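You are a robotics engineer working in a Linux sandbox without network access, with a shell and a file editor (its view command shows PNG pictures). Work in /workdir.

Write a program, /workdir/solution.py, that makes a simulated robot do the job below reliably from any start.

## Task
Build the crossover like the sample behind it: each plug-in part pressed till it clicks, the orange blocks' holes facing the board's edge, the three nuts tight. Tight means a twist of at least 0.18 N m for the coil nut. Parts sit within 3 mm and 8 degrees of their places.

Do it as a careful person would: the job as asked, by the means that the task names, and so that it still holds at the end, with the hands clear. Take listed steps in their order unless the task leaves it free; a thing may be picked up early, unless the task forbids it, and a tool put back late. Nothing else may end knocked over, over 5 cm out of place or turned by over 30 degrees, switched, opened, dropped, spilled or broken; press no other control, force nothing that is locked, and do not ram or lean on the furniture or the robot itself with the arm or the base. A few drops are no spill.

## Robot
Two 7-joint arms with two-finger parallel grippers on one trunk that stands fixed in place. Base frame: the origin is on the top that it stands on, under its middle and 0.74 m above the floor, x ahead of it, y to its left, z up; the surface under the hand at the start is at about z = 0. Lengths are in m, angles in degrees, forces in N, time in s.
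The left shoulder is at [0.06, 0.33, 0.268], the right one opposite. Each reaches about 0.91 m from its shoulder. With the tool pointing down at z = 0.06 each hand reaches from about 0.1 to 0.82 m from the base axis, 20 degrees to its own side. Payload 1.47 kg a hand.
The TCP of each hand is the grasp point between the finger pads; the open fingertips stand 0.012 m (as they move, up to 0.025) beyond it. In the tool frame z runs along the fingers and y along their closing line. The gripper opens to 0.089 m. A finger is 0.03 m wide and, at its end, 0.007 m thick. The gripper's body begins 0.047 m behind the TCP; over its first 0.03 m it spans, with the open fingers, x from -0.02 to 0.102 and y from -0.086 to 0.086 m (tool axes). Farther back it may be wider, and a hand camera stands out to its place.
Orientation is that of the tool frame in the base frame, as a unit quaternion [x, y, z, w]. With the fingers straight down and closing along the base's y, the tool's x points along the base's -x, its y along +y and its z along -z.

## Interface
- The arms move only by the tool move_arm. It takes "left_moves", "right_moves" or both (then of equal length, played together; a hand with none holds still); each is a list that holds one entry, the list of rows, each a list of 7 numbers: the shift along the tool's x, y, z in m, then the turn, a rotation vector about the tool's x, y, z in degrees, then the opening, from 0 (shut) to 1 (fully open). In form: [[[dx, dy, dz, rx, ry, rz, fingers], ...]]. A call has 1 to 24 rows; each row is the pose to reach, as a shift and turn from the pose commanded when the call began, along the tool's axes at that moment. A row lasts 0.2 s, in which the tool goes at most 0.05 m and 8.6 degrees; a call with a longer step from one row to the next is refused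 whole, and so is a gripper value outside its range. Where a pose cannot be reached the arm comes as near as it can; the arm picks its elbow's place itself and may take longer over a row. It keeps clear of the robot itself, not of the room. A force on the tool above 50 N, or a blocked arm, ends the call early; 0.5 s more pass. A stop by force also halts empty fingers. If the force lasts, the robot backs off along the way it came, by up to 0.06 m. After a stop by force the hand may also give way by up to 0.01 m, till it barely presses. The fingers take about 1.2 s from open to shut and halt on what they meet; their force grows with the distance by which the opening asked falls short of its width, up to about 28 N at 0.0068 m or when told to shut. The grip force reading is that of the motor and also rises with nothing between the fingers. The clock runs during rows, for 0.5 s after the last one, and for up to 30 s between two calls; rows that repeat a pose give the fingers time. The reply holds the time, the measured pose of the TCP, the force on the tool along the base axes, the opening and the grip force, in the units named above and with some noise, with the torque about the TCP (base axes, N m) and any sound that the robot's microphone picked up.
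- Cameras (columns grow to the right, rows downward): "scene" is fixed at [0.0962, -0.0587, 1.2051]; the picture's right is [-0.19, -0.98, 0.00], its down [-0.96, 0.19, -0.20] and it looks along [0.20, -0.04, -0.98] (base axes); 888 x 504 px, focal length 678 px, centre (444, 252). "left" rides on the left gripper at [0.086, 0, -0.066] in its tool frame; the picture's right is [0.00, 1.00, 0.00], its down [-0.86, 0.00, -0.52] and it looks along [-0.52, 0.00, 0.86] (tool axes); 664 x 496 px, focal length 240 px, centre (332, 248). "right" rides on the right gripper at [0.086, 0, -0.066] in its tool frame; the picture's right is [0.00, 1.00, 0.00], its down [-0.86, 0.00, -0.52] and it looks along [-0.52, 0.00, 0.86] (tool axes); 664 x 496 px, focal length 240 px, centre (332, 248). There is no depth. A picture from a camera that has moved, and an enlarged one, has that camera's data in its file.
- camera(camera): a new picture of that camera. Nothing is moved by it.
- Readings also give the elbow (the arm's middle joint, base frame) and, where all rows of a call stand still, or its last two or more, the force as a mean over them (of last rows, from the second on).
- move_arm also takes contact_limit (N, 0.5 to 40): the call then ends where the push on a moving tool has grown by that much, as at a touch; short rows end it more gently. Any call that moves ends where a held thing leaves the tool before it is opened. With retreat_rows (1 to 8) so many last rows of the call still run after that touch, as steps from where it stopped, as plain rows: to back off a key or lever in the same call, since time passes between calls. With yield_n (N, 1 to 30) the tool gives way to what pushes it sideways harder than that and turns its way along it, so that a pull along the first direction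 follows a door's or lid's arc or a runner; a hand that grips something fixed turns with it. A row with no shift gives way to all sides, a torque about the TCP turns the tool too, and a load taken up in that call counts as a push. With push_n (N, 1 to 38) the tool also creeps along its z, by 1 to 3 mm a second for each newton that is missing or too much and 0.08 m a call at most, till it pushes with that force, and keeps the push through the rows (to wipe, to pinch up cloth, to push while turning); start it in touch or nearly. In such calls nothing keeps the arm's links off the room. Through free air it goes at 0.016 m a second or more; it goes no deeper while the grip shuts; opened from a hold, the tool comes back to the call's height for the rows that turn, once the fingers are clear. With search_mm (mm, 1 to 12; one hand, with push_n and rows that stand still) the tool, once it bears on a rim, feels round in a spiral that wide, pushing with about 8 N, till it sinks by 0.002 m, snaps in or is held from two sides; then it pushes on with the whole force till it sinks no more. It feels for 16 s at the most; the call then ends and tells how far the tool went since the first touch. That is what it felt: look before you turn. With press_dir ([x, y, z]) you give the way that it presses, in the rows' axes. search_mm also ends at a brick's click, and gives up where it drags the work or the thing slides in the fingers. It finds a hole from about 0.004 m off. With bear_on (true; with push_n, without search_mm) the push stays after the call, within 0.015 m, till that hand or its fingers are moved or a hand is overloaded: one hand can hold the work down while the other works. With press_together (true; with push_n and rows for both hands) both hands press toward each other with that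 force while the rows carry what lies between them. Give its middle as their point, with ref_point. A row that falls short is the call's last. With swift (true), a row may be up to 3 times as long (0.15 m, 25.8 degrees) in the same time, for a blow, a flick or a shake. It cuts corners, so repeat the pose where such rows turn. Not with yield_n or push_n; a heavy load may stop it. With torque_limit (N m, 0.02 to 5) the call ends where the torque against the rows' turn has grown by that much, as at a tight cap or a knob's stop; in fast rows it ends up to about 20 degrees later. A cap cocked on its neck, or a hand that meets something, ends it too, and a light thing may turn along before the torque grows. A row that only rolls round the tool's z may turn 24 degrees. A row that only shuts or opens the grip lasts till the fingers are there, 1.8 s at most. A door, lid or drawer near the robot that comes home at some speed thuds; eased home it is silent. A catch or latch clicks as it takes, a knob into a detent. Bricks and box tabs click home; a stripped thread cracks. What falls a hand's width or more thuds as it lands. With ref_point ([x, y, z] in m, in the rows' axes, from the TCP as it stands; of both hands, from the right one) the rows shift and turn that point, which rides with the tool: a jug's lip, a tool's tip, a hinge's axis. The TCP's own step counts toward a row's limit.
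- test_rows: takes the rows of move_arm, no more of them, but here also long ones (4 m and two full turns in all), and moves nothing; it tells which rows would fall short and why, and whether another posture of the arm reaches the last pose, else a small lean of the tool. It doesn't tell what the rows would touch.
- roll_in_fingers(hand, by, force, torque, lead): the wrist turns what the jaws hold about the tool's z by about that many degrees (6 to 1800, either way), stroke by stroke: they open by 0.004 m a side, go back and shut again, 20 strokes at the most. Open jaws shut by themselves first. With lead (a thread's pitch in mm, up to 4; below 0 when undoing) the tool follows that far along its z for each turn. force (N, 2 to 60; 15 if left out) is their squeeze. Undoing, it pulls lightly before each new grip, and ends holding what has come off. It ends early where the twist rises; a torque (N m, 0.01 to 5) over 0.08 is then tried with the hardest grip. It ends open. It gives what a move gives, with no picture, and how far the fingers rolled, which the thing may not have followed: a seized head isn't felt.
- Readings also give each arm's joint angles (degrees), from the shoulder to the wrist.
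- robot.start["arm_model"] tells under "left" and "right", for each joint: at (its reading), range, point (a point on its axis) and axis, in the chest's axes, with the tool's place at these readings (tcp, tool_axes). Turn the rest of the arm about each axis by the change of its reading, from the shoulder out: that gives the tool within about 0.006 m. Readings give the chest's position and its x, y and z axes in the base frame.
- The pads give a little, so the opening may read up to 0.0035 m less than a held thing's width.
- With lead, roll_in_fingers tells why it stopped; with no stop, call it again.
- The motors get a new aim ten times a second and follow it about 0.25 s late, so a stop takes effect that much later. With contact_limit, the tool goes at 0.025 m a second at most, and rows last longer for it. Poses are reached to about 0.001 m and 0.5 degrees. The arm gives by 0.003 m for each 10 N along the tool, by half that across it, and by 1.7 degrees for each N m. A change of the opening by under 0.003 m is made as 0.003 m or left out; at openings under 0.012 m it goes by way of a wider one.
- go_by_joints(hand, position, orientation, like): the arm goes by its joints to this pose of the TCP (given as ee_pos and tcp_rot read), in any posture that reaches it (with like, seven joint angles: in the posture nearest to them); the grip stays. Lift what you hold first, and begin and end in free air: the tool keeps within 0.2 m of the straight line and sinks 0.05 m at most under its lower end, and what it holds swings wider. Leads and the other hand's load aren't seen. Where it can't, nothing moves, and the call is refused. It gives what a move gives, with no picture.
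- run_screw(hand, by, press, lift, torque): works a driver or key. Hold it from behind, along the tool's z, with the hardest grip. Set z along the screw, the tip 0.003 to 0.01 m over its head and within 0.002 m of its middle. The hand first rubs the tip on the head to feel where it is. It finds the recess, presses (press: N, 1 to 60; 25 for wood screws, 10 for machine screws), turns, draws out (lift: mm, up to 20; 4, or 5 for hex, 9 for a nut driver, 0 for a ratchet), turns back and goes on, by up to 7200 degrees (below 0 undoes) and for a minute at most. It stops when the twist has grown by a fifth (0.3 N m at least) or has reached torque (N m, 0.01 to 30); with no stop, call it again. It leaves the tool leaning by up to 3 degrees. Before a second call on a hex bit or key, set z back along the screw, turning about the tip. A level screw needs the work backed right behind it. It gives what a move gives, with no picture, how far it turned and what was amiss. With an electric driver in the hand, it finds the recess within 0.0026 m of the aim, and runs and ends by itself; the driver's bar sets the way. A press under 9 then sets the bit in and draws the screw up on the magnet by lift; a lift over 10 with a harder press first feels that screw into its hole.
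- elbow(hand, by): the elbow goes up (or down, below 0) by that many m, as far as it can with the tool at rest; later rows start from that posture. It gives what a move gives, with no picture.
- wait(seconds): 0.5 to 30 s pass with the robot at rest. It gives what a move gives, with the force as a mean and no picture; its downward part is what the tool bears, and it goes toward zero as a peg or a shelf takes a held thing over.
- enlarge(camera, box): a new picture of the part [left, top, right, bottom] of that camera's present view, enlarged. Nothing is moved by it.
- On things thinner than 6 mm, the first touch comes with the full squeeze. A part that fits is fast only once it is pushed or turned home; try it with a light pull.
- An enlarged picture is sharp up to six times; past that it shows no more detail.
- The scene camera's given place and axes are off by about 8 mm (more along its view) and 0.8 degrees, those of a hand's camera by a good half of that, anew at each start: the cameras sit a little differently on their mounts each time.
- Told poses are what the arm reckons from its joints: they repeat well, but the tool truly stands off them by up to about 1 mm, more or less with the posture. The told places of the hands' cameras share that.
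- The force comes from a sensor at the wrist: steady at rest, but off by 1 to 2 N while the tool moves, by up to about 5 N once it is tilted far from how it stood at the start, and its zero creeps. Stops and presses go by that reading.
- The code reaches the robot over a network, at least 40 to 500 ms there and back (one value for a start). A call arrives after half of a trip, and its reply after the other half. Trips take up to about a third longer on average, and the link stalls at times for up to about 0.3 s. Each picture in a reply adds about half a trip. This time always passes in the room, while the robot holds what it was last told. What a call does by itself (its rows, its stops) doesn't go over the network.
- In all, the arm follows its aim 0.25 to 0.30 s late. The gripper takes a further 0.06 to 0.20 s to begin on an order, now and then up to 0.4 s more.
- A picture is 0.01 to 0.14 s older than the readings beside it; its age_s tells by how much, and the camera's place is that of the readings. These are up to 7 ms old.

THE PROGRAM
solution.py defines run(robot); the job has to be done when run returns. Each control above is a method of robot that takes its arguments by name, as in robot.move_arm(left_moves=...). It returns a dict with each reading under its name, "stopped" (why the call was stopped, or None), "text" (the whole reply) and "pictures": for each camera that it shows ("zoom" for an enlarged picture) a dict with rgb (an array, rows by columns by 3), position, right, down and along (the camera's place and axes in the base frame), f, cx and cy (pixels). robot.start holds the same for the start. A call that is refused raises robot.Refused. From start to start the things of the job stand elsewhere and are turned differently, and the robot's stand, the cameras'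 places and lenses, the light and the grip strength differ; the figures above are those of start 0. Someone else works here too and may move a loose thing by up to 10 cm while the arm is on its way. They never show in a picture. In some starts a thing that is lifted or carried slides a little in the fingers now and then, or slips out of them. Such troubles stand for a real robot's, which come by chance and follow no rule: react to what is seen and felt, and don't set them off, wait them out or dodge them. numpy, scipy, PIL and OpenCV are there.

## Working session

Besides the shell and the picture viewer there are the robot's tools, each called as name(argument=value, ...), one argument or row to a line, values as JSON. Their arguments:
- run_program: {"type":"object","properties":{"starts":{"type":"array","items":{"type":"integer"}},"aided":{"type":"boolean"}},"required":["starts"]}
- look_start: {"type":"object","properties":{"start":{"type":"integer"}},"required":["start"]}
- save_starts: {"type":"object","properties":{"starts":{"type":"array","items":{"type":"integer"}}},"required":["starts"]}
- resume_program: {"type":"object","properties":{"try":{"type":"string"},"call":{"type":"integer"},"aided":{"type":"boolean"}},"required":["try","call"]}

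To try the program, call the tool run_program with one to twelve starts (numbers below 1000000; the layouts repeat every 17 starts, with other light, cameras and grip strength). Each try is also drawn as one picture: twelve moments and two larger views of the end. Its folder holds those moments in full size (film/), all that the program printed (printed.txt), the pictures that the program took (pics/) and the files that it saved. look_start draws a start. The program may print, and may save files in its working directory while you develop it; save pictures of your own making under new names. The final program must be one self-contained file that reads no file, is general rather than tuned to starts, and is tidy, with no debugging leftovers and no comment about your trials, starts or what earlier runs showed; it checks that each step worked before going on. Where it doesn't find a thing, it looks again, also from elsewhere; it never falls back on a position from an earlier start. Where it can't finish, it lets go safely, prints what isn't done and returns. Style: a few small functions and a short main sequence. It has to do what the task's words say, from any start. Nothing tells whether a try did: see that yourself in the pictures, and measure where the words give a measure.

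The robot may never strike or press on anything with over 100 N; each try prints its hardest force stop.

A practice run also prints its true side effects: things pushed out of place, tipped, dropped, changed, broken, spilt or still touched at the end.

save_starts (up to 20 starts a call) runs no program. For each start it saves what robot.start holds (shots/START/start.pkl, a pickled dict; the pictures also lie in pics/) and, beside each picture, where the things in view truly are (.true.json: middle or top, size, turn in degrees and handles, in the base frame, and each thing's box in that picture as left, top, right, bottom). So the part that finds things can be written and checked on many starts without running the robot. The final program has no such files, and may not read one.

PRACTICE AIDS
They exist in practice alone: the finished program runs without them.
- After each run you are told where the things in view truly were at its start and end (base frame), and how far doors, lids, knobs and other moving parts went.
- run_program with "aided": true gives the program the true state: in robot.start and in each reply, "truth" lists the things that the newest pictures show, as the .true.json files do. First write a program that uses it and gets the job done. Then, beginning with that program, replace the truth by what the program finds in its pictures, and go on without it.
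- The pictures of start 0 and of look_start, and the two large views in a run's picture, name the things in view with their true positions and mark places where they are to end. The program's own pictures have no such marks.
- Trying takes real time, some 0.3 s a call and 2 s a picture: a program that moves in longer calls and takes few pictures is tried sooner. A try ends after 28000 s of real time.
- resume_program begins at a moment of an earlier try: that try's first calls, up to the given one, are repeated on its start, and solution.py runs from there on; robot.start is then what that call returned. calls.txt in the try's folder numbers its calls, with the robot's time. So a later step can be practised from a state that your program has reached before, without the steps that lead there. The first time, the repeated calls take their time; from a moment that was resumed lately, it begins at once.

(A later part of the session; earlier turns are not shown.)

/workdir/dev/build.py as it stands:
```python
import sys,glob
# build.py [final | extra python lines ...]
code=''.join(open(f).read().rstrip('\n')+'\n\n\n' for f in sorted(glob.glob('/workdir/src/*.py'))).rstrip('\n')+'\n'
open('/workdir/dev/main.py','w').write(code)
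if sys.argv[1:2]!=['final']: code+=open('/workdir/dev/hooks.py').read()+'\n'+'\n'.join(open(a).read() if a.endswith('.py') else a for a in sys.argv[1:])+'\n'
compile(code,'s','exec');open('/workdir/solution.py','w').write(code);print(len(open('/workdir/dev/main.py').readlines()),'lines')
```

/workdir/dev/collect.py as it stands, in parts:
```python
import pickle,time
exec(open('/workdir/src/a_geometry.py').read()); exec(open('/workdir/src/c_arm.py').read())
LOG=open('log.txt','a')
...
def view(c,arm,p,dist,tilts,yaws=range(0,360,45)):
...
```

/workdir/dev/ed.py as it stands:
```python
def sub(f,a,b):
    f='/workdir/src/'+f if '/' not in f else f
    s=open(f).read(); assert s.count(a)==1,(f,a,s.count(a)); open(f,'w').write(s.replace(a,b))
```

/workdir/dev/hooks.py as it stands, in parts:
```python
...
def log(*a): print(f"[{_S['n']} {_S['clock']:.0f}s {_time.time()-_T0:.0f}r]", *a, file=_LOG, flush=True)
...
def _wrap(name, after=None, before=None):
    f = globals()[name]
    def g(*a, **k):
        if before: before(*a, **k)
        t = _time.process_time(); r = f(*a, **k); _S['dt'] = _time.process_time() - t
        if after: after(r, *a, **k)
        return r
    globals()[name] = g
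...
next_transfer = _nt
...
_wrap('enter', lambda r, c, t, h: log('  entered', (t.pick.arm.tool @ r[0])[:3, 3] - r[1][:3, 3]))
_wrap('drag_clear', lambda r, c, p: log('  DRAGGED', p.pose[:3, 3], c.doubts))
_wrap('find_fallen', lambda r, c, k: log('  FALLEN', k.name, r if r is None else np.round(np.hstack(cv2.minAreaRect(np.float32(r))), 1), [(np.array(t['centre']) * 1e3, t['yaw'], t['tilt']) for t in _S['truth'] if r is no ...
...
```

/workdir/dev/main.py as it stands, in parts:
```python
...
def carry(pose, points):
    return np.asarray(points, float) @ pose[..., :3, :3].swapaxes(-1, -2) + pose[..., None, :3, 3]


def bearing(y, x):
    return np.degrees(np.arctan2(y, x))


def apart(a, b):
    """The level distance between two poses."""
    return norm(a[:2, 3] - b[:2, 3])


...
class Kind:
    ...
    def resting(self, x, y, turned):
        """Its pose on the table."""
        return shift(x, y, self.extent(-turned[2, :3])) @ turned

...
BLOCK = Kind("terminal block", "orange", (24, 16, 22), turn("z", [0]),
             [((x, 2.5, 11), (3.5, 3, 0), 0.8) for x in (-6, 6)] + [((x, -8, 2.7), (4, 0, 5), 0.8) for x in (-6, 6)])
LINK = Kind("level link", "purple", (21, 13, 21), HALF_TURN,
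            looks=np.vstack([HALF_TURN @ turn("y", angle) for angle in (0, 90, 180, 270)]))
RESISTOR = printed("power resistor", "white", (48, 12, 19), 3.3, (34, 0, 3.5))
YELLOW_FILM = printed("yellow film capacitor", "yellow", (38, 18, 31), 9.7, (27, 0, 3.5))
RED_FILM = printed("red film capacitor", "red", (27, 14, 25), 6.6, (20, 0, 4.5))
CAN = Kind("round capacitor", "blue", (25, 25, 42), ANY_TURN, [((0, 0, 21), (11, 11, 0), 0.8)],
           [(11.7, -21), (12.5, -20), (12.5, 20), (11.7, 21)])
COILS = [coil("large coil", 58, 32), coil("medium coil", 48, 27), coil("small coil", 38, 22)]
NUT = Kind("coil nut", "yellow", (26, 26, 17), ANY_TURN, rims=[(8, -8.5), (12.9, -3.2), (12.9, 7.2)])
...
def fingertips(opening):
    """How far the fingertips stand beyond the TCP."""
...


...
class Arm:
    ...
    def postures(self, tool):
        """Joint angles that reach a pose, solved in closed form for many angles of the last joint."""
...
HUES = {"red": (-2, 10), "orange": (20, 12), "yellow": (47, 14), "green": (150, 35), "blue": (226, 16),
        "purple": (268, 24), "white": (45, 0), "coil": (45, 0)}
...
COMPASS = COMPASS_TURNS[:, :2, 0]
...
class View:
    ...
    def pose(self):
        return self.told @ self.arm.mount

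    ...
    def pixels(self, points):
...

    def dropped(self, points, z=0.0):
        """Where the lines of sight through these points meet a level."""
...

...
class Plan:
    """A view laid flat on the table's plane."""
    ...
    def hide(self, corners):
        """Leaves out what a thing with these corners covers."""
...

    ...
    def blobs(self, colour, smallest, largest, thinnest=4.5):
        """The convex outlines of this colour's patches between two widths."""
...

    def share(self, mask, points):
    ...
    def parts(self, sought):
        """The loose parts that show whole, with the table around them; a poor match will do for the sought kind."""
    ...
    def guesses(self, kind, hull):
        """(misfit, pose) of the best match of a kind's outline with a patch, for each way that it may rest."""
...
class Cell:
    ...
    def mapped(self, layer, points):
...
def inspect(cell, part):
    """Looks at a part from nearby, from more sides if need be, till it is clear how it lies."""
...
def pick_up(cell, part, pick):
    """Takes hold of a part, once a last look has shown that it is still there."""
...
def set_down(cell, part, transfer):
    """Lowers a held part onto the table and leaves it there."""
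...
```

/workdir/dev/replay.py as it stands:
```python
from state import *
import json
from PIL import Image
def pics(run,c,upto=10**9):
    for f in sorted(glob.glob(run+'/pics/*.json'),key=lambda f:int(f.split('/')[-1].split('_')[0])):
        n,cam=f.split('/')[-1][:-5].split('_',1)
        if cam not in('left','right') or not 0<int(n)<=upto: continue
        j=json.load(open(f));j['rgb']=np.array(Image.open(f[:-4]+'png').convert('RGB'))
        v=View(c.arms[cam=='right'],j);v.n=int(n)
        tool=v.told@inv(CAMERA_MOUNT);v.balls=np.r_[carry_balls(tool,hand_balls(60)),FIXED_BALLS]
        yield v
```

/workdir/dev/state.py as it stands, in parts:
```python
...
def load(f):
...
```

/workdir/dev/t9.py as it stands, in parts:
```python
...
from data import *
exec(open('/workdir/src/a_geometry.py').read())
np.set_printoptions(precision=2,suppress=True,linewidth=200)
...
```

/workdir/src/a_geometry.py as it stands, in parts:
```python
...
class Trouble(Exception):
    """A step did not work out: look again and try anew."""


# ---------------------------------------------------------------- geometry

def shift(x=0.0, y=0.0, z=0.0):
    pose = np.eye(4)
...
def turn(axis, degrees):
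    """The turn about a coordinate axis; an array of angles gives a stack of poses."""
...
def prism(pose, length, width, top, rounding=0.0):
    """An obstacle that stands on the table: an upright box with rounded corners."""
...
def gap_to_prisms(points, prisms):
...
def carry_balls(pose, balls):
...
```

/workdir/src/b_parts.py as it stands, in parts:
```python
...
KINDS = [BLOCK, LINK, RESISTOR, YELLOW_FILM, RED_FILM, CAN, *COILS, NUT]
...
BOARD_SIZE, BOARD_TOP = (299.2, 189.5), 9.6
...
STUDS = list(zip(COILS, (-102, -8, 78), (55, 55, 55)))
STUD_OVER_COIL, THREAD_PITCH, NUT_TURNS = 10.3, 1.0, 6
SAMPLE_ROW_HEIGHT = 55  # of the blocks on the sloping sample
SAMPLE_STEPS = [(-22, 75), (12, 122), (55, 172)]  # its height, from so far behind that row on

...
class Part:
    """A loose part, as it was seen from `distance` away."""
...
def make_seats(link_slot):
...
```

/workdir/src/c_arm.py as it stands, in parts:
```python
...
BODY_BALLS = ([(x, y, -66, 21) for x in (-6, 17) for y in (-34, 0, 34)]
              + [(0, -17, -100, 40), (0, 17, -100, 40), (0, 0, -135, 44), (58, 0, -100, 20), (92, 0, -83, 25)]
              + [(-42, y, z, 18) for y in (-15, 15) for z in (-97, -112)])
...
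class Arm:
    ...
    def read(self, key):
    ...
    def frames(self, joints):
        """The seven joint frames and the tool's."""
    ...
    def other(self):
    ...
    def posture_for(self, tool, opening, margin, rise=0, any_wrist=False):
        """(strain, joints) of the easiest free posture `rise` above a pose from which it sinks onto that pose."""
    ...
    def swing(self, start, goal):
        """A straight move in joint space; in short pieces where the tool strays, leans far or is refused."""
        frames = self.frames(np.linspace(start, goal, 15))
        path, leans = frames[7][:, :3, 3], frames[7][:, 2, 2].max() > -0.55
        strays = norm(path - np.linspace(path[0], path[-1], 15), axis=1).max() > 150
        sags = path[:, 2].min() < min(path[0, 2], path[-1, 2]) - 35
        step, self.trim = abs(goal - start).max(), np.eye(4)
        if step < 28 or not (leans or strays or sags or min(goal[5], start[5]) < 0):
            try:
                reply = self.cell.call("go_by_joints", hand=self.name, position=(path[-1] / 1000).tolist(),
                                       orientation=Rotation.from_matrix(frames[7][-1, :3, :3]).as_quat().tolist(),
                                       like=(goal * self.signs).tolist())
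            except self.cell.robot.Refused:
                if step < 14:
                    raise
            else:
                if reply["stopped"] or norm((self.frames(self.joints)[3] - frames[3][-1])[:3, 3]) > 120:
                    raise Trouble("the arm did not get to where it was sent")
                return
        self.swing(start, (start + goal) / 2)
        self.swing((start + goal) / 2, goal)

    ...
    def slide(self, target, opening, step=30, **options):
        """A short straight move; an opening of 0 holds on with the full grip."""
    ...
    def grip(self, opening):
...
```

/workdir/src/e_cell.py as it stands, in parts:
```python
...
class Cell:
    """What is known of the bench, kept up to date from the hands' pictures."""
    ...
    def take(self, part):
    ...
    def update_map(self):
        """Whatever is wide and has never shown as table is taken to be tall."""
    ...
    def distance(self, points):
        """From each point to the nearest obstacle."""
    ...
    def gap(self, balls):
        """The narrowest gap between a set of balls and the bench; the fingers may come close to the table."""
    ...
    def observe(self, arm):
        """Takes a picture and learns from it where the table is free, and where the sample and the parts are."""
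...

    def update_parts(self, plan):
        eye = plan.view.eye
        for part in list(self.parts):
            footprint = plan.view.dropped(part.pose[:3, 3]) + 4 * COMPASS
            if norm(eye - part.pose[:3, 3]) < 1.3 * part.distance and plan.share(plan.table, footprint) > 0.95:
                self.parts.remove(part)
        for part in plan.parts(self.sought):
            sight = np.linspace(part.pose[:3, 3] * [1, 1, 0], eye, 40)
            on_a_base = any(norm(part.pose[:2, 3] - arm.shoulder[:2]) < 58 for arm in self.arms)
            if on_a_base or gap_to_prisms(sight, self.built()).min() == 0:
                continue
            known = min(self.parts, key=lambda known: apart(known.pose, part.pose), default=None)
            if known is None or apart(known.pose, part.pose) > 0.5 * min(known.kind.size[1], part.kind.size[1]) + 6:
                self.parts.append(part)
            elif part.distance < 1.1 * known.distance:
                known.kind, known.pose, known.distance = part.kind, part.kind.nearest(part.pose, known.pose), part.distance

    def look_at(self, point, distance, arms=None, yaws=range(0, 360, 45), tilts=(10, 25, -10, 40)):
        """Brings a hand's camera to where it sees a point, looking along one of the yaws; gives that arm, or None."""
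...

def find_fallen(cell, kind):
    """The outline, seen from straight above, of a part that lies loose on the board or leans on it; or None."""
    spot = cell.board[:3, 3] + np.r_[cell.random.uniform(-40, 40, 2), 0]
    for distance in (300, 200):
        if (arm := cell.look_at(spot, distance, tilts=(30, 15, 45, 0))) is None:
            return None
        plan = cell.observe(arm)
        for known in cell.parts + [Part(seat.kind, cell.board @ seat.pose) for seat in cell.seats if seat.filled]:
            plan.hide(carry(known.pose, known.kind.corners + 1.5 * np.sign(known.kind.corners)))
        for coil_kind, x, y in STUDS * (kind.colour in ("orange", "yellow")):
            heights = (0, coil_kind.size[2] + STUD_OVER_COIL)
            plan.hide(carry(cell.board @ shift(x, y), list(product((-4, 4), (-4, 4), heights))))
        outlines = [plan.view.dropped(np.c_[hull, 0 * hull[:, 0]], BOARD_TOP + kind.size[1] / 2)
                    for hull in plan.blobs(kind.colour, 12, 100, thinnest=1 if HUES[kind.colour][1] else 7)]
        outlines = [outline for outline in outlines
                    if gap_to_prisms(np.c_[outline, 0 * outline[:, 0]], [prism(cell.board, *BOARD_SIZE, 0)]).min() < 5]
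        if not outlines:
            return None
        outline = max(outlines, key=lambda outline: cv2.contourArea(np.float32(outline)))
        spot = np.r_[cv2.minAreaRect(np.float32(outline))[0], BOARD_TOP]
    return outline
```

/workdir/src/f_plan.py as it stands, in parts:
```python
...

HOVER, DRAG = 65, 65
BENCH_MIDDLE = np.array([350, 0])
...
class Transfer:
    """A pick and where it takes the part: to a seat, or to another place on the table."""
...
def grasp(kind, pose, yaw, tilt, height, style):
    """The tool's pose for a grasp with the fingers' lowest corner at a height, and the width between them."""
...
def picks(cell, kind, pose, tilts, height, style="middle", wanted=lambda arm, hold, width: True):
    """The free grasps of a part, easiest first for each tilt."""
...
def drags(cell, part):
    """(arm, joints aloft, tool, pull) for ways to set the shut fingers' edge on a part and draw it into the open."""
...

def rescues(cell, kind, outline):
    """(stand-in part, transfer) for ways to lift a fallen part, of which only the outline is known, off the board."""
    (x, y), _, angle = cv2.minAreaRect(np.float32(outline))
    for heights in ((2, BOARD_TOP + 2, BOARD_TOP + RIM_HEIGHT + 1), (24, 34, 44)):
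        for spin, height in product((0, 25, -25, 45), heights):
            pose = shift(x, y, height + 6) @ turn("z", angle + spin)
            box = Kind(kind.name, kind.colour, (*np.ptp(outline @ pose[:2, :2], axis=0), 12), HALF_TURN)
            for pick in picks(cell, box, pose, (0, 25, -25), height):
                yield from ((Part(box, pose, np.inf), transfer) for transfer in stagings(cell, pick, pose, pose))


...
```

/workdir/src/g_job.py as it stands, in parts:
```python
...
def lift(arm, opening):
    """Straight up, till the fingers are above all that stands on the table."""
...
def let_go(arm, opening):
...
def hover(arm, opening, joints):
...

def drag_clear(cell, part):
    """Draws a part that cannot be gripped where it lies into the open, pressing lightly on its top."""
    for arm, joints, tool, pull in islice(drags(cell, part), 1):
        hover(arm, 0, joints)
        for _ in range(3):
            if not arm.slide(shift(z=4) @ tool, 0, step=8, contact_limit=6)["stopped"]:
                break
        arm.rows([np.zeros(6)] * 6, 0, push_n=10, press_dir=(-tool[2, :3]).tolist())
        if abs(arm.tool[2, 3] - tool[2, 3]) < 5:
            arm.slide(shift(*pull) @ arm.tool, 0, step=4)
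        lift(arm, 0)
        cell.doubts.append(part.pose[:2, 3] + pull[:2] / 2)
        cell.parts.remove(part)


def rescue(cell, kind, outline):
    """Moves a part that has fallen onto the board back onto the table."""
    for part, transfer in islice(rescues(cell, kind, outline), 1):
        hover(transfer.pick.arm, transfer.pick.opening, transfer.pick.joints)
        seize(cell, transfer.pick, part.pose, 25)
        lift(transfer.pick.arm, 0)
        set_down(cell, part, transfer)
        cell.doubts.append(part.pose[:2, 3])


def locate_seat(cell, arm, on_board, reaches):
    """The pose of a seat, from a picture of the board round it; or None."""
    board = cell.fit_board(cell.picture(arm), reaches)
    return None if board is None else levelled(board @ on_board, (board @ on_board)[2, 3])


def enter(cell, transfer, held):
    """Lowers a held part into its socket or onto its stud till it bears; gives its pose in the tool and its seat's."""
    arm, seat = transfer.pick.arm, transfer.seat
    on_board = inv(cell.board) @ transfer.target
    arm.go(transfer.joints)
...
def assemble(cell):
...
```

View /tmp/a.png

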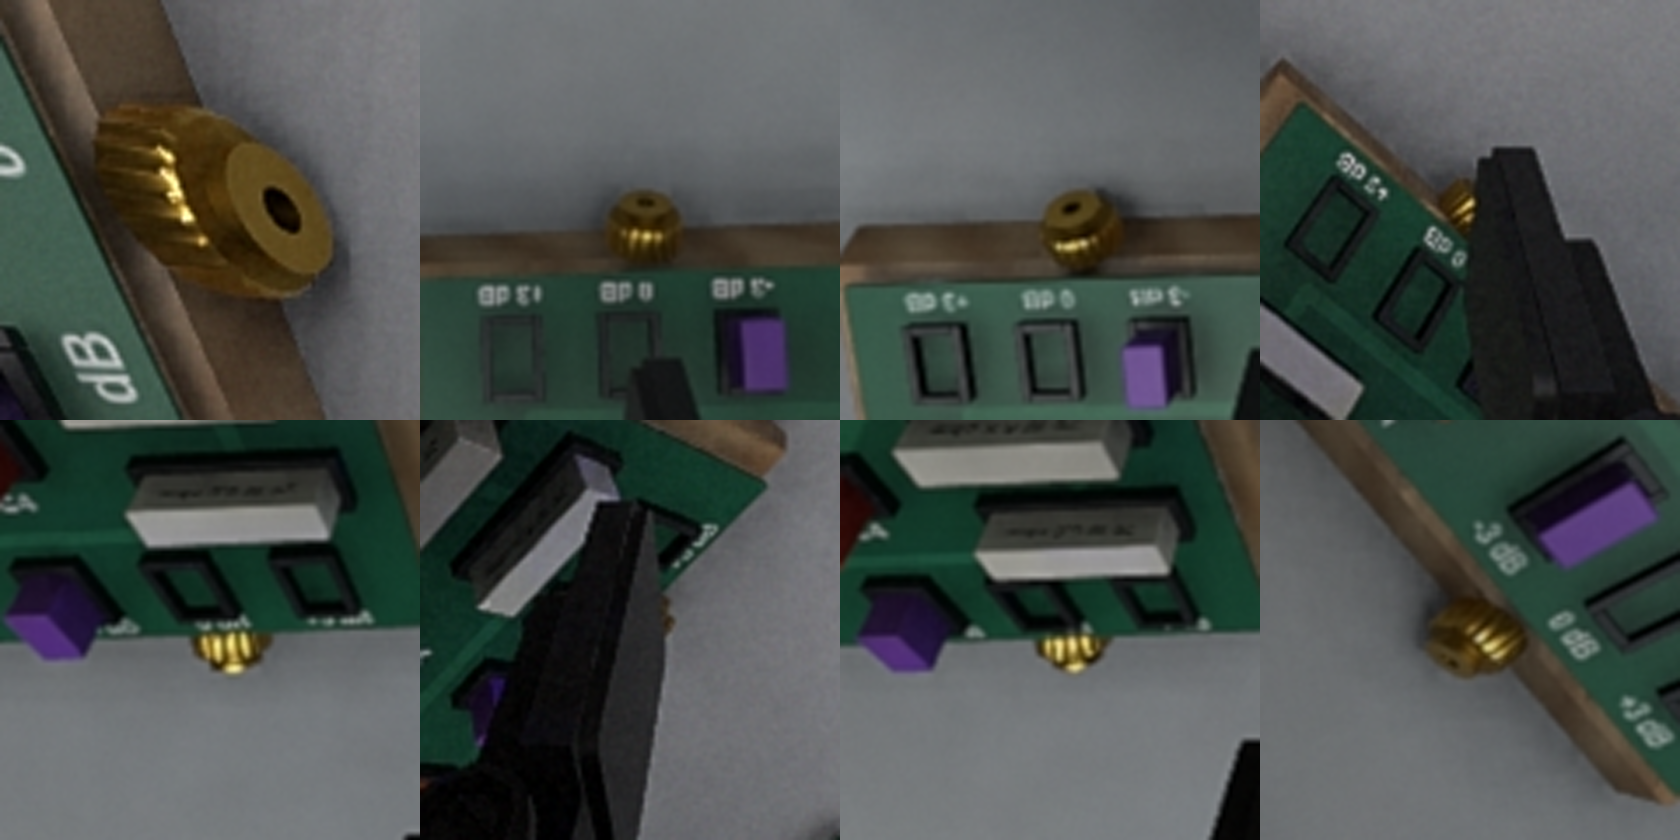

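```bash
cd /workdir; cat > /tmp/t.py <<'E'
import sys,glob,json;sys.path.insert(0,'/workdir/dev')
from replay import *
d='/workdir/runs/036_start105'
m,c=load(sorted(glob.glob(d+'/s*.pkl'))[-1])
P=np.array([502,-132,13.]);n=0
for v in pics(d,c):
    if v.n<1335: continue
    u=v.pixels(P[None])[0]; dist=norm(P-v.eye)
    if not(20<u[0]<640 and 20<u[1]<400) or dist>380: continue
    plan=Plan(v);spot=v.dropped(P)
    hs=[h for h in plan.blobs('yellow',12,130) if norm(h.mean(0)-spot)<20]
    o=''
    for hull in hs:
        ring=hull[(hull@COMPASS.T).argmax(0)]+6*COMPASS
        g=[(round(mf,1),k.name[:4],p[:3,3].round()) for k in (NUT,YELLOW_FILM) for mf,p in plan.guesses(k,hull)]
        o+=f"grey {plan.share(plan.grey,ring):.2f} seen {plan.share(plan.seen,ring):.2f} {min(g,key=lambda x:x[0])} lim {1.8*(1+dist/300):.1f}"
    print(v.n,round(dist),'eye in sample',carry(inv(c.sample),[v.eye])[0].round(),o)
    n+=1
    if n>22: break
E
python /tmp/t.py
```

```text
1426 240 eye in sample [  64. -181.  192.] grey 0.46 seen 1.00 (np.float64(0.6), 'coil', array([ 504., -132.,   13.])) lim 3.2
1501 336 eye in sample [249.  54. 288.] 
1554 358 eye in sample [  -4. -237.  288.] grey 0.44 seen 1.00 (np.float64(1.6), 'coil', array([ 504., -134.,   13.])) lim 3.9
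1568 302 eye in sample [ -19. -168.  261.] grey 0.49 seen 1.00 (np.float64(0.5), 'coil', array([ 504., -131.,   13.])) lim 3.6
1597 353 eye in sample [362.  16. 211.] grey 0.93 seen 1.00 (np.float64(2.0), 'coil', array([ 501., -131.,   13.])) lim 3.9
1650 337 eye in sample [ -88. -115.  295.] grey 0.46 seen 1.00 (np.float64(0.5), 'coil', array([ 505., -131.,   13.])) lim 3.8
1659 325 eye in sample [204.  73. 294.] grey 0.67 seen 1.00 (np.float64(2.6), 'coil', array([ 498., -131.,   13.])) lim 3.7
1735 300 eye in sample [186.  11. 288.] grey 0.64 seen 1.00 (np.float64(0.9), 'coil', array([ 501., -133.,   13.])) lim 3.6
1803 304 eye in sample [ -11. -121.  289.] grey 0.46 seen 0.87 (np.float64(0.6), 'coil', array([ 504., -132.,   13.])) lim 3.6
1867 278 eye in sample [ 38. -42. 288.] grey 0.73 seen 1.00 (np.float64(0.4), 'coil', array([ 504., -132.,   13.])) lim 3.5
1916 321 eye in sample [178.  90. 294.] grey 0.66 seen 1.00 (np.float64(3.1), 'coil', array([ 498., -131.,   13.])) lim 3.7
1928 347 eye in sample [ -91. -144.  294.] grey 0.46 seen 1.00 (np.float64(0.9), 'coil', array([ 504., -131.,   13.])) lim 3.9
1977 353 eye in sample [   6. -232.  288.] grey 0.48 seen 1.00 (np.float64(0.5), 'coil', array([ 504., -132.,   13.])) lim 3.9
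1987 359 eye in sample [ 227. -193.  288.] grey 0.42 seen 1.00 (np.float64(0.8), 'coil', array([ 504., -133.,   13.])) lim 4.0
1998 329 eye in sample [ -80. -174.  262.] grey 0.45 seen 1.00 (np.float64(0.9), 'coil', array([ 504., -131.,   13.])) lim 3.8
2006 315 eye in sample [210. -87. 289.] grey 0.60 seen 1.00 (np.float64(3.8), 'coil', array([ 507., -137.,   13.])) lim 3.7
2057 377 eye in sample [-178.  -47.  295.] grey 0.71 seen 1.00 (np.float64(0.6), 'coil', array([ 505., -131.,   13.])) lim 4.1
2073 351 eye in sample [ 237. -164.  288.] grey 0.46 seen 1.00 (np.float64(1.1), 'coil', array([ 504., -133.,   13.])) lim 3.9
2084 327 eye in sample [214.  62. 295.] grey 0.76 seen 1.00 (np.float64(2.5), 'coil', array([ 499., -130.,   13.])) lim 3.8
2118 351 eye in sample [  94. -231.  294.] grey 0.42 seen 1.00 (np.float64(0.5), 'coil', array([ 504., -130.,   13.])) lim 3.9
2121 350 eye in sample [314.  20. 261.] grey 0.80 seen 1.00 (np.float64(1.1), 'coil', array([ 500., -130.,   13.])) lim 3.9
2133 341 eye in sample [-103. -105.  294.] grey 0.50 seen 1.00 (np.float64(0.6), 'coil', array([ 505., -130.,   13.])) lim 3.8
2143 308 eye in sample [ -52. -224.  210.] grey 0.40 seen 1.00 (np.float64(1.6), 'coil', array([ 504., -132.,   13.])) lim 3.7
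```

```bash
cd /workdir; show(){ awk -v a=$2 -v b=$3 '{n=substr($1,2)+0} n>=a && n<=b' runs/036_start$1/log.txt | grep -v likely | cut -c1-200; echo; }; show 107 305 314; grep -h "move_arm [a-z]* \(22\|31\|25\|35\) " runs/036_*/log.txt runs/033_*/log.txt | python -c "
import sys,re,collections,numpy as np
D=collections.defaultdict(list)
for l in sys.stdin:
    lim=re.search(r'move_arm \w+ (\d+) ',l)[1];F=eval(re.search(r'F (\[.*?\])',l)[1])
    D[lim,'snap' in l,'touch' in l].append(round(np.linalg.norm(F)))
for k,v in sorted(D.items()): print(k,len(v),np.percentile(v,[0,25,50,75,90,100]))
"; sed -n 668,692p runs/036_start106/calls.txt | tr '\n' ';'; grep -h DEVIATES runs/03[0-6]_*/log.txt | sed -E 's/.*DEVIATES//' | awk '{print}' | python -c "
import sys,re,numpy as np
for l in sys.stdin:
    a=re.findall(r'\[([^\]]*)\]',l); q=np.array(a[0].split(),float); d=np.array(a[1].split(),float)
    if abs(d[[1,3,4,5]]).max()>8: print(q,d)
"
```

```text
[307 499s 473r]   seat [311.8 186.7  19.1] x-90.6 top[0. 0. 1.] score 0.65
[309 502s 476r]    . move_arm left 8 [310.2 185.3  47.1] F [-0.3, 0.2, 0.1] w48.0 j7 29 ['stopped in row 5 (left hand): touch']
[310 508s 482r]    . move_arm left SEARCH [310.6 186.2  43.7] F [-0.8, -0.7, 1.0] w48.0 j7 28 ['the left tool went since the first touch: [0.0, 0.0009, 0.0003]', 'stopped in row 3 (left hand): it sank
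[311 509s 483r]    . move_arm left 8 [310.6 186.1  43.6] F [0.1, -0.5, 0.6] w48.0 j7 29 ['stopped in row 3 (left hand): touch']
[311 509s 483r]   entered [-0. -0.  1.]
[312 511s 486r]    . move_arm left 22 [310.7 186.   43.5] F [-0.2, -0.1, 2.3] w48.0 j7 29 ['stopped in row 9 (left hand): touch']
[313 515s 490r]    . move_arm left 31 [311.5 185.8  39. ] F [0.1, -0.5, 0.8] w48.0 j7 29 ['heard: snap', 'stopped in row 14 (left hand): the force on the tool passed its limit at 50 N (the readings ar

('22', False, True) 67 [0. 1. 2. 3. 3. 4.]
('22', True, False) 2 [21.  22.5 24.  25.5 26.4 27. ]
('22', True, True) 199 [0. 1. 2. 2. 3. 6.]
('25', False, True) 35 [ 0.  1.  2.  2.  3. 29.]
('25', True, True) 2 [1.   1.25 1.5  1.75 1.9  2.  ]
('31', False, True) 4 [0.   0.75 1.5  2.5  3.4  4.  ]
('31', True, False) 12 [ 1.   28.75 30.   32.25 39.3  41.  ]
('31', True, True) 17 [0. 1. 1. 2. 2. 2.]
('35', False, True) 1 [3. 3. 3. 3. 3. 3.]
('35', True, False) 1 [32. 32. 32. 32. 32. 32.]
668 1324.1 s go_by_joints;669 1325.6 s move_arm;670 1329.8 s go_by_joints;671 1333.5 s go_by_joints;672 1335.0 s go_by_joints;673 1337.4 s go_by_joints;674 1339.1 s go_by_joints;675 1341.5 s go_by_joints;676 1343.1 s go_by_joints;677 1345.4 s go_by_joints;678 1347.7 s go_by_joints;679 1350.2 s go_by_joints;680 1352.5 s go_by_joints;681 1354.0 s wait;682 1354.6 s enlarge;683 1359.4 s move_arm;684 1361.3 s move_arm;685 1363.0 s move_arm;686 1364.7 s go_by_joints;687 1366.3 s go_by_joints;688 1368.4 s go_by_joints;689 1370.7 s go_by_joints;690 1374.4 s move_arm;691 1376.5 s move_arm;692 1378.3 s move_arm;[ 27.   0.   3.  72. -48.  83.  50.] [110. -24. -78.  -2. -33.  21.   8.]
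```

```bash
cd /workdir; cp -r src bak/src036; cd dev; python - <<'E'
from ed import sub
sub('a_geometry.py','''    """A step did not work out: look again and try anew."""
''','''    """A step did not work out: look again and try anew."""


class Astray(Trouble):
    """An arm came to its pose in another posture than was planned."""
''')
sub('c_arm.py','''                if reply["stopped"] or norm((self.frames(self.joints)[3] - frames[3][-1])[:3, 3]) > 120:
                    raise Trouble("the arm did not get to where it was sent")
''','''                if reply["stopped"]:
                    raise Trouble("the arm did not get to where it was sent")
                if norm((self.frames(self.joints)[3] - frames[3][-1])[:3, 3]) > 80:
                    raise Astray
''')
sub('c_arm.py','''            except self.cell.robot.Refused:
                continue''','''            except (self.cell.robot.Refused, Astray):
                continue''')
sub('b_parts.py','''SAMPLE_ROW_HEIGHT = 55  # of the blocks on the sloping sample
''','''SAMPLE_ROW_HEIGHT, SAMPLE_EDGE_HEIGHT = 55, 35  # of the blocks on the sloping sample, and of its jutting edge
''')
sub('e_cell.py','''            sight = np.linspace(part.pose[:3, 3] * [1, 1, 0], eye, 40)
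            on_a_base = any(norm(part.pose[:2, 3] - arm.shoulder[:2]) < 58 for arm in self.arms)
            if on_a_base or gap_to_prisms(sight, self.built()).min() == 0:
                continue
''','''            if not self.could_show(part, eye):
                continue
''')
sub('e_cell.py','''    def update_parts(self, plan):''','''    def could_show(self, part, eye):
        """Whether a loose part could be seen there; one that is missed may have rolled under the sample's edge."""
        sight, built = np.linspace(part.pose[:3, 3] * [1, 1, 0], eye, 40), self.built()
        past_sample = sight[sight[:, 2] > SAMPLE_EDGE_HEIGHT] if part.kind is self.sought else sight
        return (gap_to_prisms(past_sample, built).min() > 0 and gap_to_prisms(sight, built[len(SAMPLE_STEPS):]).min() > 0
                and all(norm(part.pose[:2, 3] - arm.shoulder[:2]) > 58 for arm in self.arms))

    def update_parts(self, plan):''')
s=open('../src/e_cell.py').read()
i=s.index('def find_fallen')
s=s[:i]+'''def outline_on_board(cell, kind, spot, distance):
    """The outline, as from straight above, of a part that shows loose on the board or leaning on it; or None."""
    if (arm := cell.look_at(spot, distance, tilts=(30, 15, 45, 0))) is None:
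        return None
    plan = cell.observe(arm)
    for known in cell.parts + [Part(seat.kind, cell.board @ seat.pose) for seat in cell.seats if seat.filled]:
        plan.hide(carry(known.pose, known.kind.corners + 1.5 * np.sign(known.kind.corners)))
    for coil_kind, x, y in STUDS * (kind.colour in ("orange", "yellow")):
        heights = (0, coil_kind.size[2] + STUD_OVER_COIL)
        plan.hide(carry(cell.board @ shift(x, y), list(product((-4, 4), (-4, 4), heights))))
    outlines = [plan.view.dropped(np.c_[hull, 0 * hull[:, 0]], BOARD_TOP + kind.size[1] / 2)
                for hull in plan.blobs(kind.colour, 12, 100, thinnest=1 if HUES[kind.colour][1] else 7)]
    outlines = [outline for outline in outlines
                if gap_to_prisms(np.c_[outline, 0 * outline[:, 0]], [prism(cell.board, *BOARD_SIZE, 0)]).min() < 5]
    return max(outlines, key=lambda outline: cv2.contourArea(np.float32(outline)), default=None)


def find_fallen(cell, kind):
    """Looks over the board for a part that has fallen onto it; gives its outline from nearby, or None."""
    for spot in carry(cell.board, [(0, 0, 0), (-90, 0, 0), (90, 0, 0)] + cell.random.uniform(-40, 40, (3, 3)) * [1, 1, 0]):
        if (outline := outline_on_board(cell, kind, spot, 300)) is not None:
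            spot = np.r_[cv2.minAreaRect(np.float32(outline))[0], BOARD_TOP]
            if (outline := outline_on_board(cell, kind, spot, 200)) is not None:
                return outline
    return None
'''
open('../src/e_cell.py','w').write(s)
sub('f_plan.py',"HOVER, DRAG = 65, 65","HOVER, DRAG, PULL = 65, 65, 45")
sub('f_plan.py','''def rescues(''','''def pulls(cell, part):
    """(arm, joints aloft, tool, opening, pull) for ways to come in level on a part that lies against something."""
    spot, yaws = part.pose[:3, 3] * [1, 1, 0], np.arange(0, 360, 5)
    outward = yaws[cell.distance(spot + PULL * turn("z", yaws)[:, :3, 0]).argmax()]
    for aside, tilt, spare in product((0, 15, -15, 35, -35), (-20, -35, 45), (16, 8)):
        pull = PULL * turn("z", outward + aside)[:3, 0]
        tool, width = grasp(part.kind, part.pose, outward + aside + 180 * (tilt < 0), tilt, 1.5, "middle")
        if cell.gap(carry_balls(tool, np.array(BODY_BALLS))) > 2:
            for arm in sorted(cell.arms, key=lambda arm: norm(arm.shoulder - spot)):
                if free := arm.posture_for(shift(*pull) @ tool, width + spare, 1.5, HOVER):
                    yield arm, free[1], tool, width + spare, pull


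def rescues(''')
sub('g_job.py','''    """Draws a part that cannot be gripped where it lies into the open, pressing lightly on its top."""
    for arm, joints, tool, pull in islice(drags(cell, part), 1):
''','''    """Draws a part into the open, pressing lightly on its top; tells whether there was a way to."""
    for arm, joints, tool, pull in drags(cell, part):
''')
sub('g_job.py','''        lift(arm, 0)
        cell.doubts.append(part.pose[:2, 3] + pull[:2] / 2)
        cell.parts.remove(part)
''','''        lift(arm, 0)
        return True
    return False


def pull_clear(cell, part):
    """Feels its way round a part from the open side and pulls it out; tells whether there was a way to."""
    for arm, joints, tool, opening, pull in pulls(cell, part):
        hover(arm, opening, joints)
        if not arm.slide(shift(*pull) @ tool, opening, contact_limit=6)["stopped"]:
            arm.slide(tool, opening, step=3, contact_limit=3)
            arm.grip(0)
            arm.slide(shift(*pull + [0, 0, 1]) @ tool, 0, step=5)
        let_go(arm, opening)
        return True
    return False


def work_free(cell, part, tries):
    """Moves a part that cannot be gripped where it lies, by one means and the next time by the other."""
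    first, second = (drag_clear, pull_clear) if tries % 2 else (pull_clear, drag_clear)
    if first(cell, part) or second(cell, part):
        cell.doubts.append((part.pose + cell.active.tool)[:2, 3] / 2)
        cell.parts.remove(part)
''')
sub('g_job.py',"                drag_clear(cell, part)\n","                work_free(cell, part, seat.tries)\n")
s=open('hooks.py').read().replace("_wrap('drag_clear', lambda r, c, p: log('  DRAGGED', p.pose[:3, 3], c.doubts))","_wrap('drag_clear', lambda r, c, p: log('  DRAGGED', r, p.pose[:3, 3]))\n_wrap('pull_clear', lambda r, c, p: log('  PULLED', r, p.pose[:3, 3]))");open('hooks.py','w').write(s)
E
cat > exp_resume.py <<'E'
def run(robot):
    d=_pickle.load(open(STATE,'rb'))
    robot.start.update({k:v for k,v in robot.wait(seconds=0.5).items() if k!='pictures'}); robot.start['arm_model']=d['model']; robot.start['pictures']=d['lens']
    c=Cell(robot)
    c.floor,c.seen,c.sample,c.board,c.walls=[d[k] for k in('floor','seen','sample','board','walls')];K={k.name:k for k in KINDS}
    c.parts=[Part(K[n],*r) for n,*r in d['parts']];c.seats=make_seats(max(d['slot'],key=d['slot'].count))
    c.sample_sightings=[(d['slot'][0],c.sample)]*7
    for s,(s.filled,s.done,s.tries) in zip(c.seats,d['seats']): pass
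    for a,(a.mount,a.white) in zip(c.arms,d['arms']): pass
    c.active=c.arms[d['active']=='right'];c.update_map()
    try: assemble(c)
    except BaseException: log(_tb.format_exc()); print(_tb.format_exc()[-300:])
    log('END', [(s.kind.name, s.filled, s.tries) for s in c.seats if not s.done])
E
cd ..; python dev/build.py; cat dev/exp_mix.py; ls runs/036_start105/s1[34]*; cat > /tmp/t.py <<'E'
import sys,glob,json;sys.path.insert(0,'/workdir/dev')
from replay import *
d='/workdir/runs/036_start105'
m,c=load(sorted(glob.glob(d+'/s*.pkl'))[-1]); c.parts=[]; c.sought=NUT
for v in pics(d,c):
    if v.n in (1426,1568): c.update_parts(Plan(v)); print([(p.kind.name,p.pose[:3,3],p.pose[:3,2]) for p in c.parts])
p=[p for p in c.parts if p.kind is NUT][0]; c.take(p)
seat=[s for s in c.seats if not s.filled][0]
print(next_transfer(c,p,seat), next(drags(c,p),None)); r=next(pulls(c,p),None); print(r and (r[0].name,r[1],r[2],r[3],r[4]))
E
python /tmp/t.py
```

```text
1615 lines
import os as _os
_start=int(_os.getcwd().split('start')[-1].split('_')[0])
_as=assemble
if _start%17 in (12,14):
    def assemble(cell):
        near=min(cell.parts,key=lambda p:norm(p.pose[:2,3]-[70,-255]));log('NEAR',near.kind.name,near.pose[:2,3])
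        cell.seats=[s for s in cell.seats if s.kind is near.kind][:1]
        others=[p.pose.copy() for p in cell.parts if p.kind is near.kind and apart(p.pose,near.pose)>70]
        def _fpart(c,kind):
            ps=[p for p in c.parts if p.kind is kind and all(apart(p.pose,o)>20 for o in others)]
            if not ps: sweep(c,[(150,-250),(150,0)],300); raise Trouble('none')
            return ps[0]
        globals()['find_part']=_fpart
        _as(cell)
else:
    _kinds=[BLOCK,CAN,RESISTOR,LINK,COILS[2],YELLOW_FILM,RED_FILM,NUT,COILS[0]]
    _K=_kinds[_start%9]; _rng=np.random.default_rng(_start); _drops=[3]
    _oenter=enter
    def enter(cell,transfer,held):
        if transfer.seat.kind is _K and _drops[0]:
            _drops[0]-=1
            arm=transfer.pick.arm; arm.go(transfer.joints)
            d=cell.board[:2,3]+_rng.uniform(-60,60,2)-arm.tool[:2,3]; d*=min(1,70/norm(d))
            arm.slide(shift(*d,20)@arm.tool,0)
            log('DROP',_K.name,arm.tool[:3,3]); cell.holding=None; arm.grip(70); arm.grip(70)
            cell.fallen=[_K]*3; cell.doubts.append(arm.tool[:2,3]); raise Trouble('dropped on purpose')
        return _oenter(cell,transfer,held)
    def assemble(cell):
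        keep=[s for s in cell.seats if s.kind is _K][:1]
        if _K is NUT: keep=[keep[0].needs]+keep
        cell.seats=keep
        ks=sorted((p for p in cell.parts if p.kind is _K),key=lambda p:(p.distance>400,_K.flips_needed(p.pose),apart(p.pose,cell.board)));others=[p.pose.copy() for p in ks[1:] if apart(p.pose,ks[0].pose)>30]
        _ofp=find_part
        def _fpart(c,kind):
            ps=[p for p in c.parts if p.kind is kind and all(apart(p.pose,o)>20 for o in others)]
            if ps: return ps[0]
            if kind is not _K: return _ofp(c,kind)
            sweep(c,[(330,0),(330,250),(330,-250),(150,0)],300)
            c.fallen=[kind]*2; raise Trouble('none')
        globals()['find_part']=_fpart
        for s in keep: s.tries=3
        _as(cell)
runs/036_start105/s1315.pkl
runs/036_start105/s1337.pkl
runs/036_start105/s1397.pkl
runs/036_start105/s1476.pkl
[('coil nut', array([ 504.3, -131.5,   12.9]), array([ 0.8, -0.6,  0. ]))]
[('coil nut', array([ 504.3, -131.5,   12.9]), array([ 0.8, -0.6,  0. ]))]
None None
('right', array([119.4, -35.3, -90.2, 142.1, -75.5,  44.5, -96. ]), array([[  -0.9,    0. ,    0.3,  499.8],
       [   0. ,    1. ,   -0. , -131.5],
       [  -0.3,    0. ,   -0.9,   30.7],
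       [   0. ,    0. ,    0. ,    1. ]]), np.float64(40.63446406954547), array([-45.,   0.,   0.]))
```

```bash
cd /workdir/dev; python - <<'E'
from ed import sub
sub('f_plan.py','''            for arm in sorted(cell.arms, key=lambda arm: norm(arm.shoulder - spot)):
                if free := arm.posture_for(shift(*pull) @ tool, width + spare, 1.5, HOVER):
                    yield arm, free[1], tool, width + spare, pull
''','''            postures = {arm: arm.posture_for(shift(*pull) @ tool, width + spare, 1.5, HOVER) for arm in cell.arms}
            for arm in sorted(filter(postures.get, postures), key=lambda arm: postures[arm][0]):
                yield arm, postures[arm][1], tool, width + spare, pull
''')
E
cat > exp_wall.py <<'E'
import os as _os
_start=int(_os.getcwd().split('start')[-1].split('_')[0])
_as=assemble
_kinds=[NUT,CAN,BLOCK,NUT,RESISTOR,LINK,CAN,COILS[2],YELLOW_FILM,NUT,RED_FILM,CAN]
_K=_kinds[_start%12]; _rng=np.random.default_rng(_start)
def _shove(cell,part):
    S=cell.sample; inward=S[:3,1]
    for along in _rng.permutation(np.arange(-120,121,30)):
        spot=(S@[along,-85,0,1])[:3]
        if cell.distance(spot)<45 or min(cell.distance(spot-40*inward),cell.distance(spot+25*inward))<28: continue
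        lying=_K is NUT
        for pick in islice(picks(cell,_K,part.pose,(60,) if lying else (0,20,-20),2,'middle'),4):
            tool=part.pose@pick.hold; yaw=bearing(-tool[0,1],tool[1,1])
            turned=turn('y',-90*lying)@turn('z',-yaw)@shift(*-part.pose[:3,3])@part.pose
            for spin in _rng.permutation(np.arange(0,360,45)):
                target=_K.resting(*spot[:2],turn('z',bearing(inward[1],inward[0])+spin)@turned)
                free=pick.arm.posture_for(shift(z=2)@target@pick.hold,pick.opening,2.5,HOVER)
                if not free: continue
                t,_=grasp(_K,target,bearing(inward[1],inward[0]),-20,1.5,'middle'); t=shift(*-(_K.size.max()/2+22)*inward)@t@shift(z=fingertips(_)-fingertips(8))
                ps=[(a,a.posture_for(t,8,1.5,HOVER)) for a in cell.arms]; ps=[p for p in ps if p[1]]
                if not ps: continue
                pick_up(cell,part,pick); lift(pick.arm,0); set_down(cell,part,Transfer(pick,target,free[1]))
                a,f=min(ps,key=lambda p:p[1][0]); hover(a,0,f[1]); a.slide(t,0,contact_limit=6); a.slide(shift(*(_K.size.max()/2+85)*inward)@t,0,step=5,contact_limit=3)
                a.slide(shift(*-20*inward)@a.tool,0); lift(a,0); cell.parts.remove(part); cell.take(None)
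                log('SHOVED',_K.name,a.tool[:3,3]); cell.doubts.append(spot[:2]); return True
def assemble(cell):
    keep=[s for s in cell.seats if s.kind is _K][:1]
    if _K is NUT: keep[0].needs=None
    ks=sorted((p for p in cell.parts if p.kind is _K and cell.mapped(cell.clearance,p.pose[:2,3])>20),key=lambda p:(p.distance>400,apart(p.pose,cell.board@shift(y=100))))
    others=[p.pose.copy() for p in ks[1:] if apart(p.pose,ks[0].pose)>30]
    inspect(cell,ks[0]); cell.take(ks[0])
    if not _shove(cell,ks[0]): log('NO SHOVE'); return
    _oup=Cell.update_parts
    def _up(self,plan):
        _oup(self,plan); self.parts=[p for p in self.parts if p.kind is not _K or all(apart(p.pose,o)>20 for o in others)]
    Cell.update_parts=_up; cell.parts=[p for p in cell.parts if p.kind is not _K]
    cell.seats=keep
    class _Done(Exception): pass
    def _fit(c,p,t): log('WOULD FIT'); let_go(t.pick.arm,t.pick.opening); t.seat.filled=t.seat.done=True
    globals()['fit']=_fit
    keep[0].tries=0
    _as(cell)
E
cd ..; python dev/build.py dev/exp_wall.py; python -c "
for s in (120,121,122,123,124,125,126,127,128,129,130,131): print(s,s%17,s%12,end=' | ')"
```

```text
1615 lines
120 1 0 | 121 2 1 | 122 3 2 | 123 4 3 | 124 5 4 | 125 6 5 | 126 7 6 | 127 8 7 | 128 9 8 | 129 10 9 | 130 11 10 | 131 12 11 | 
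```

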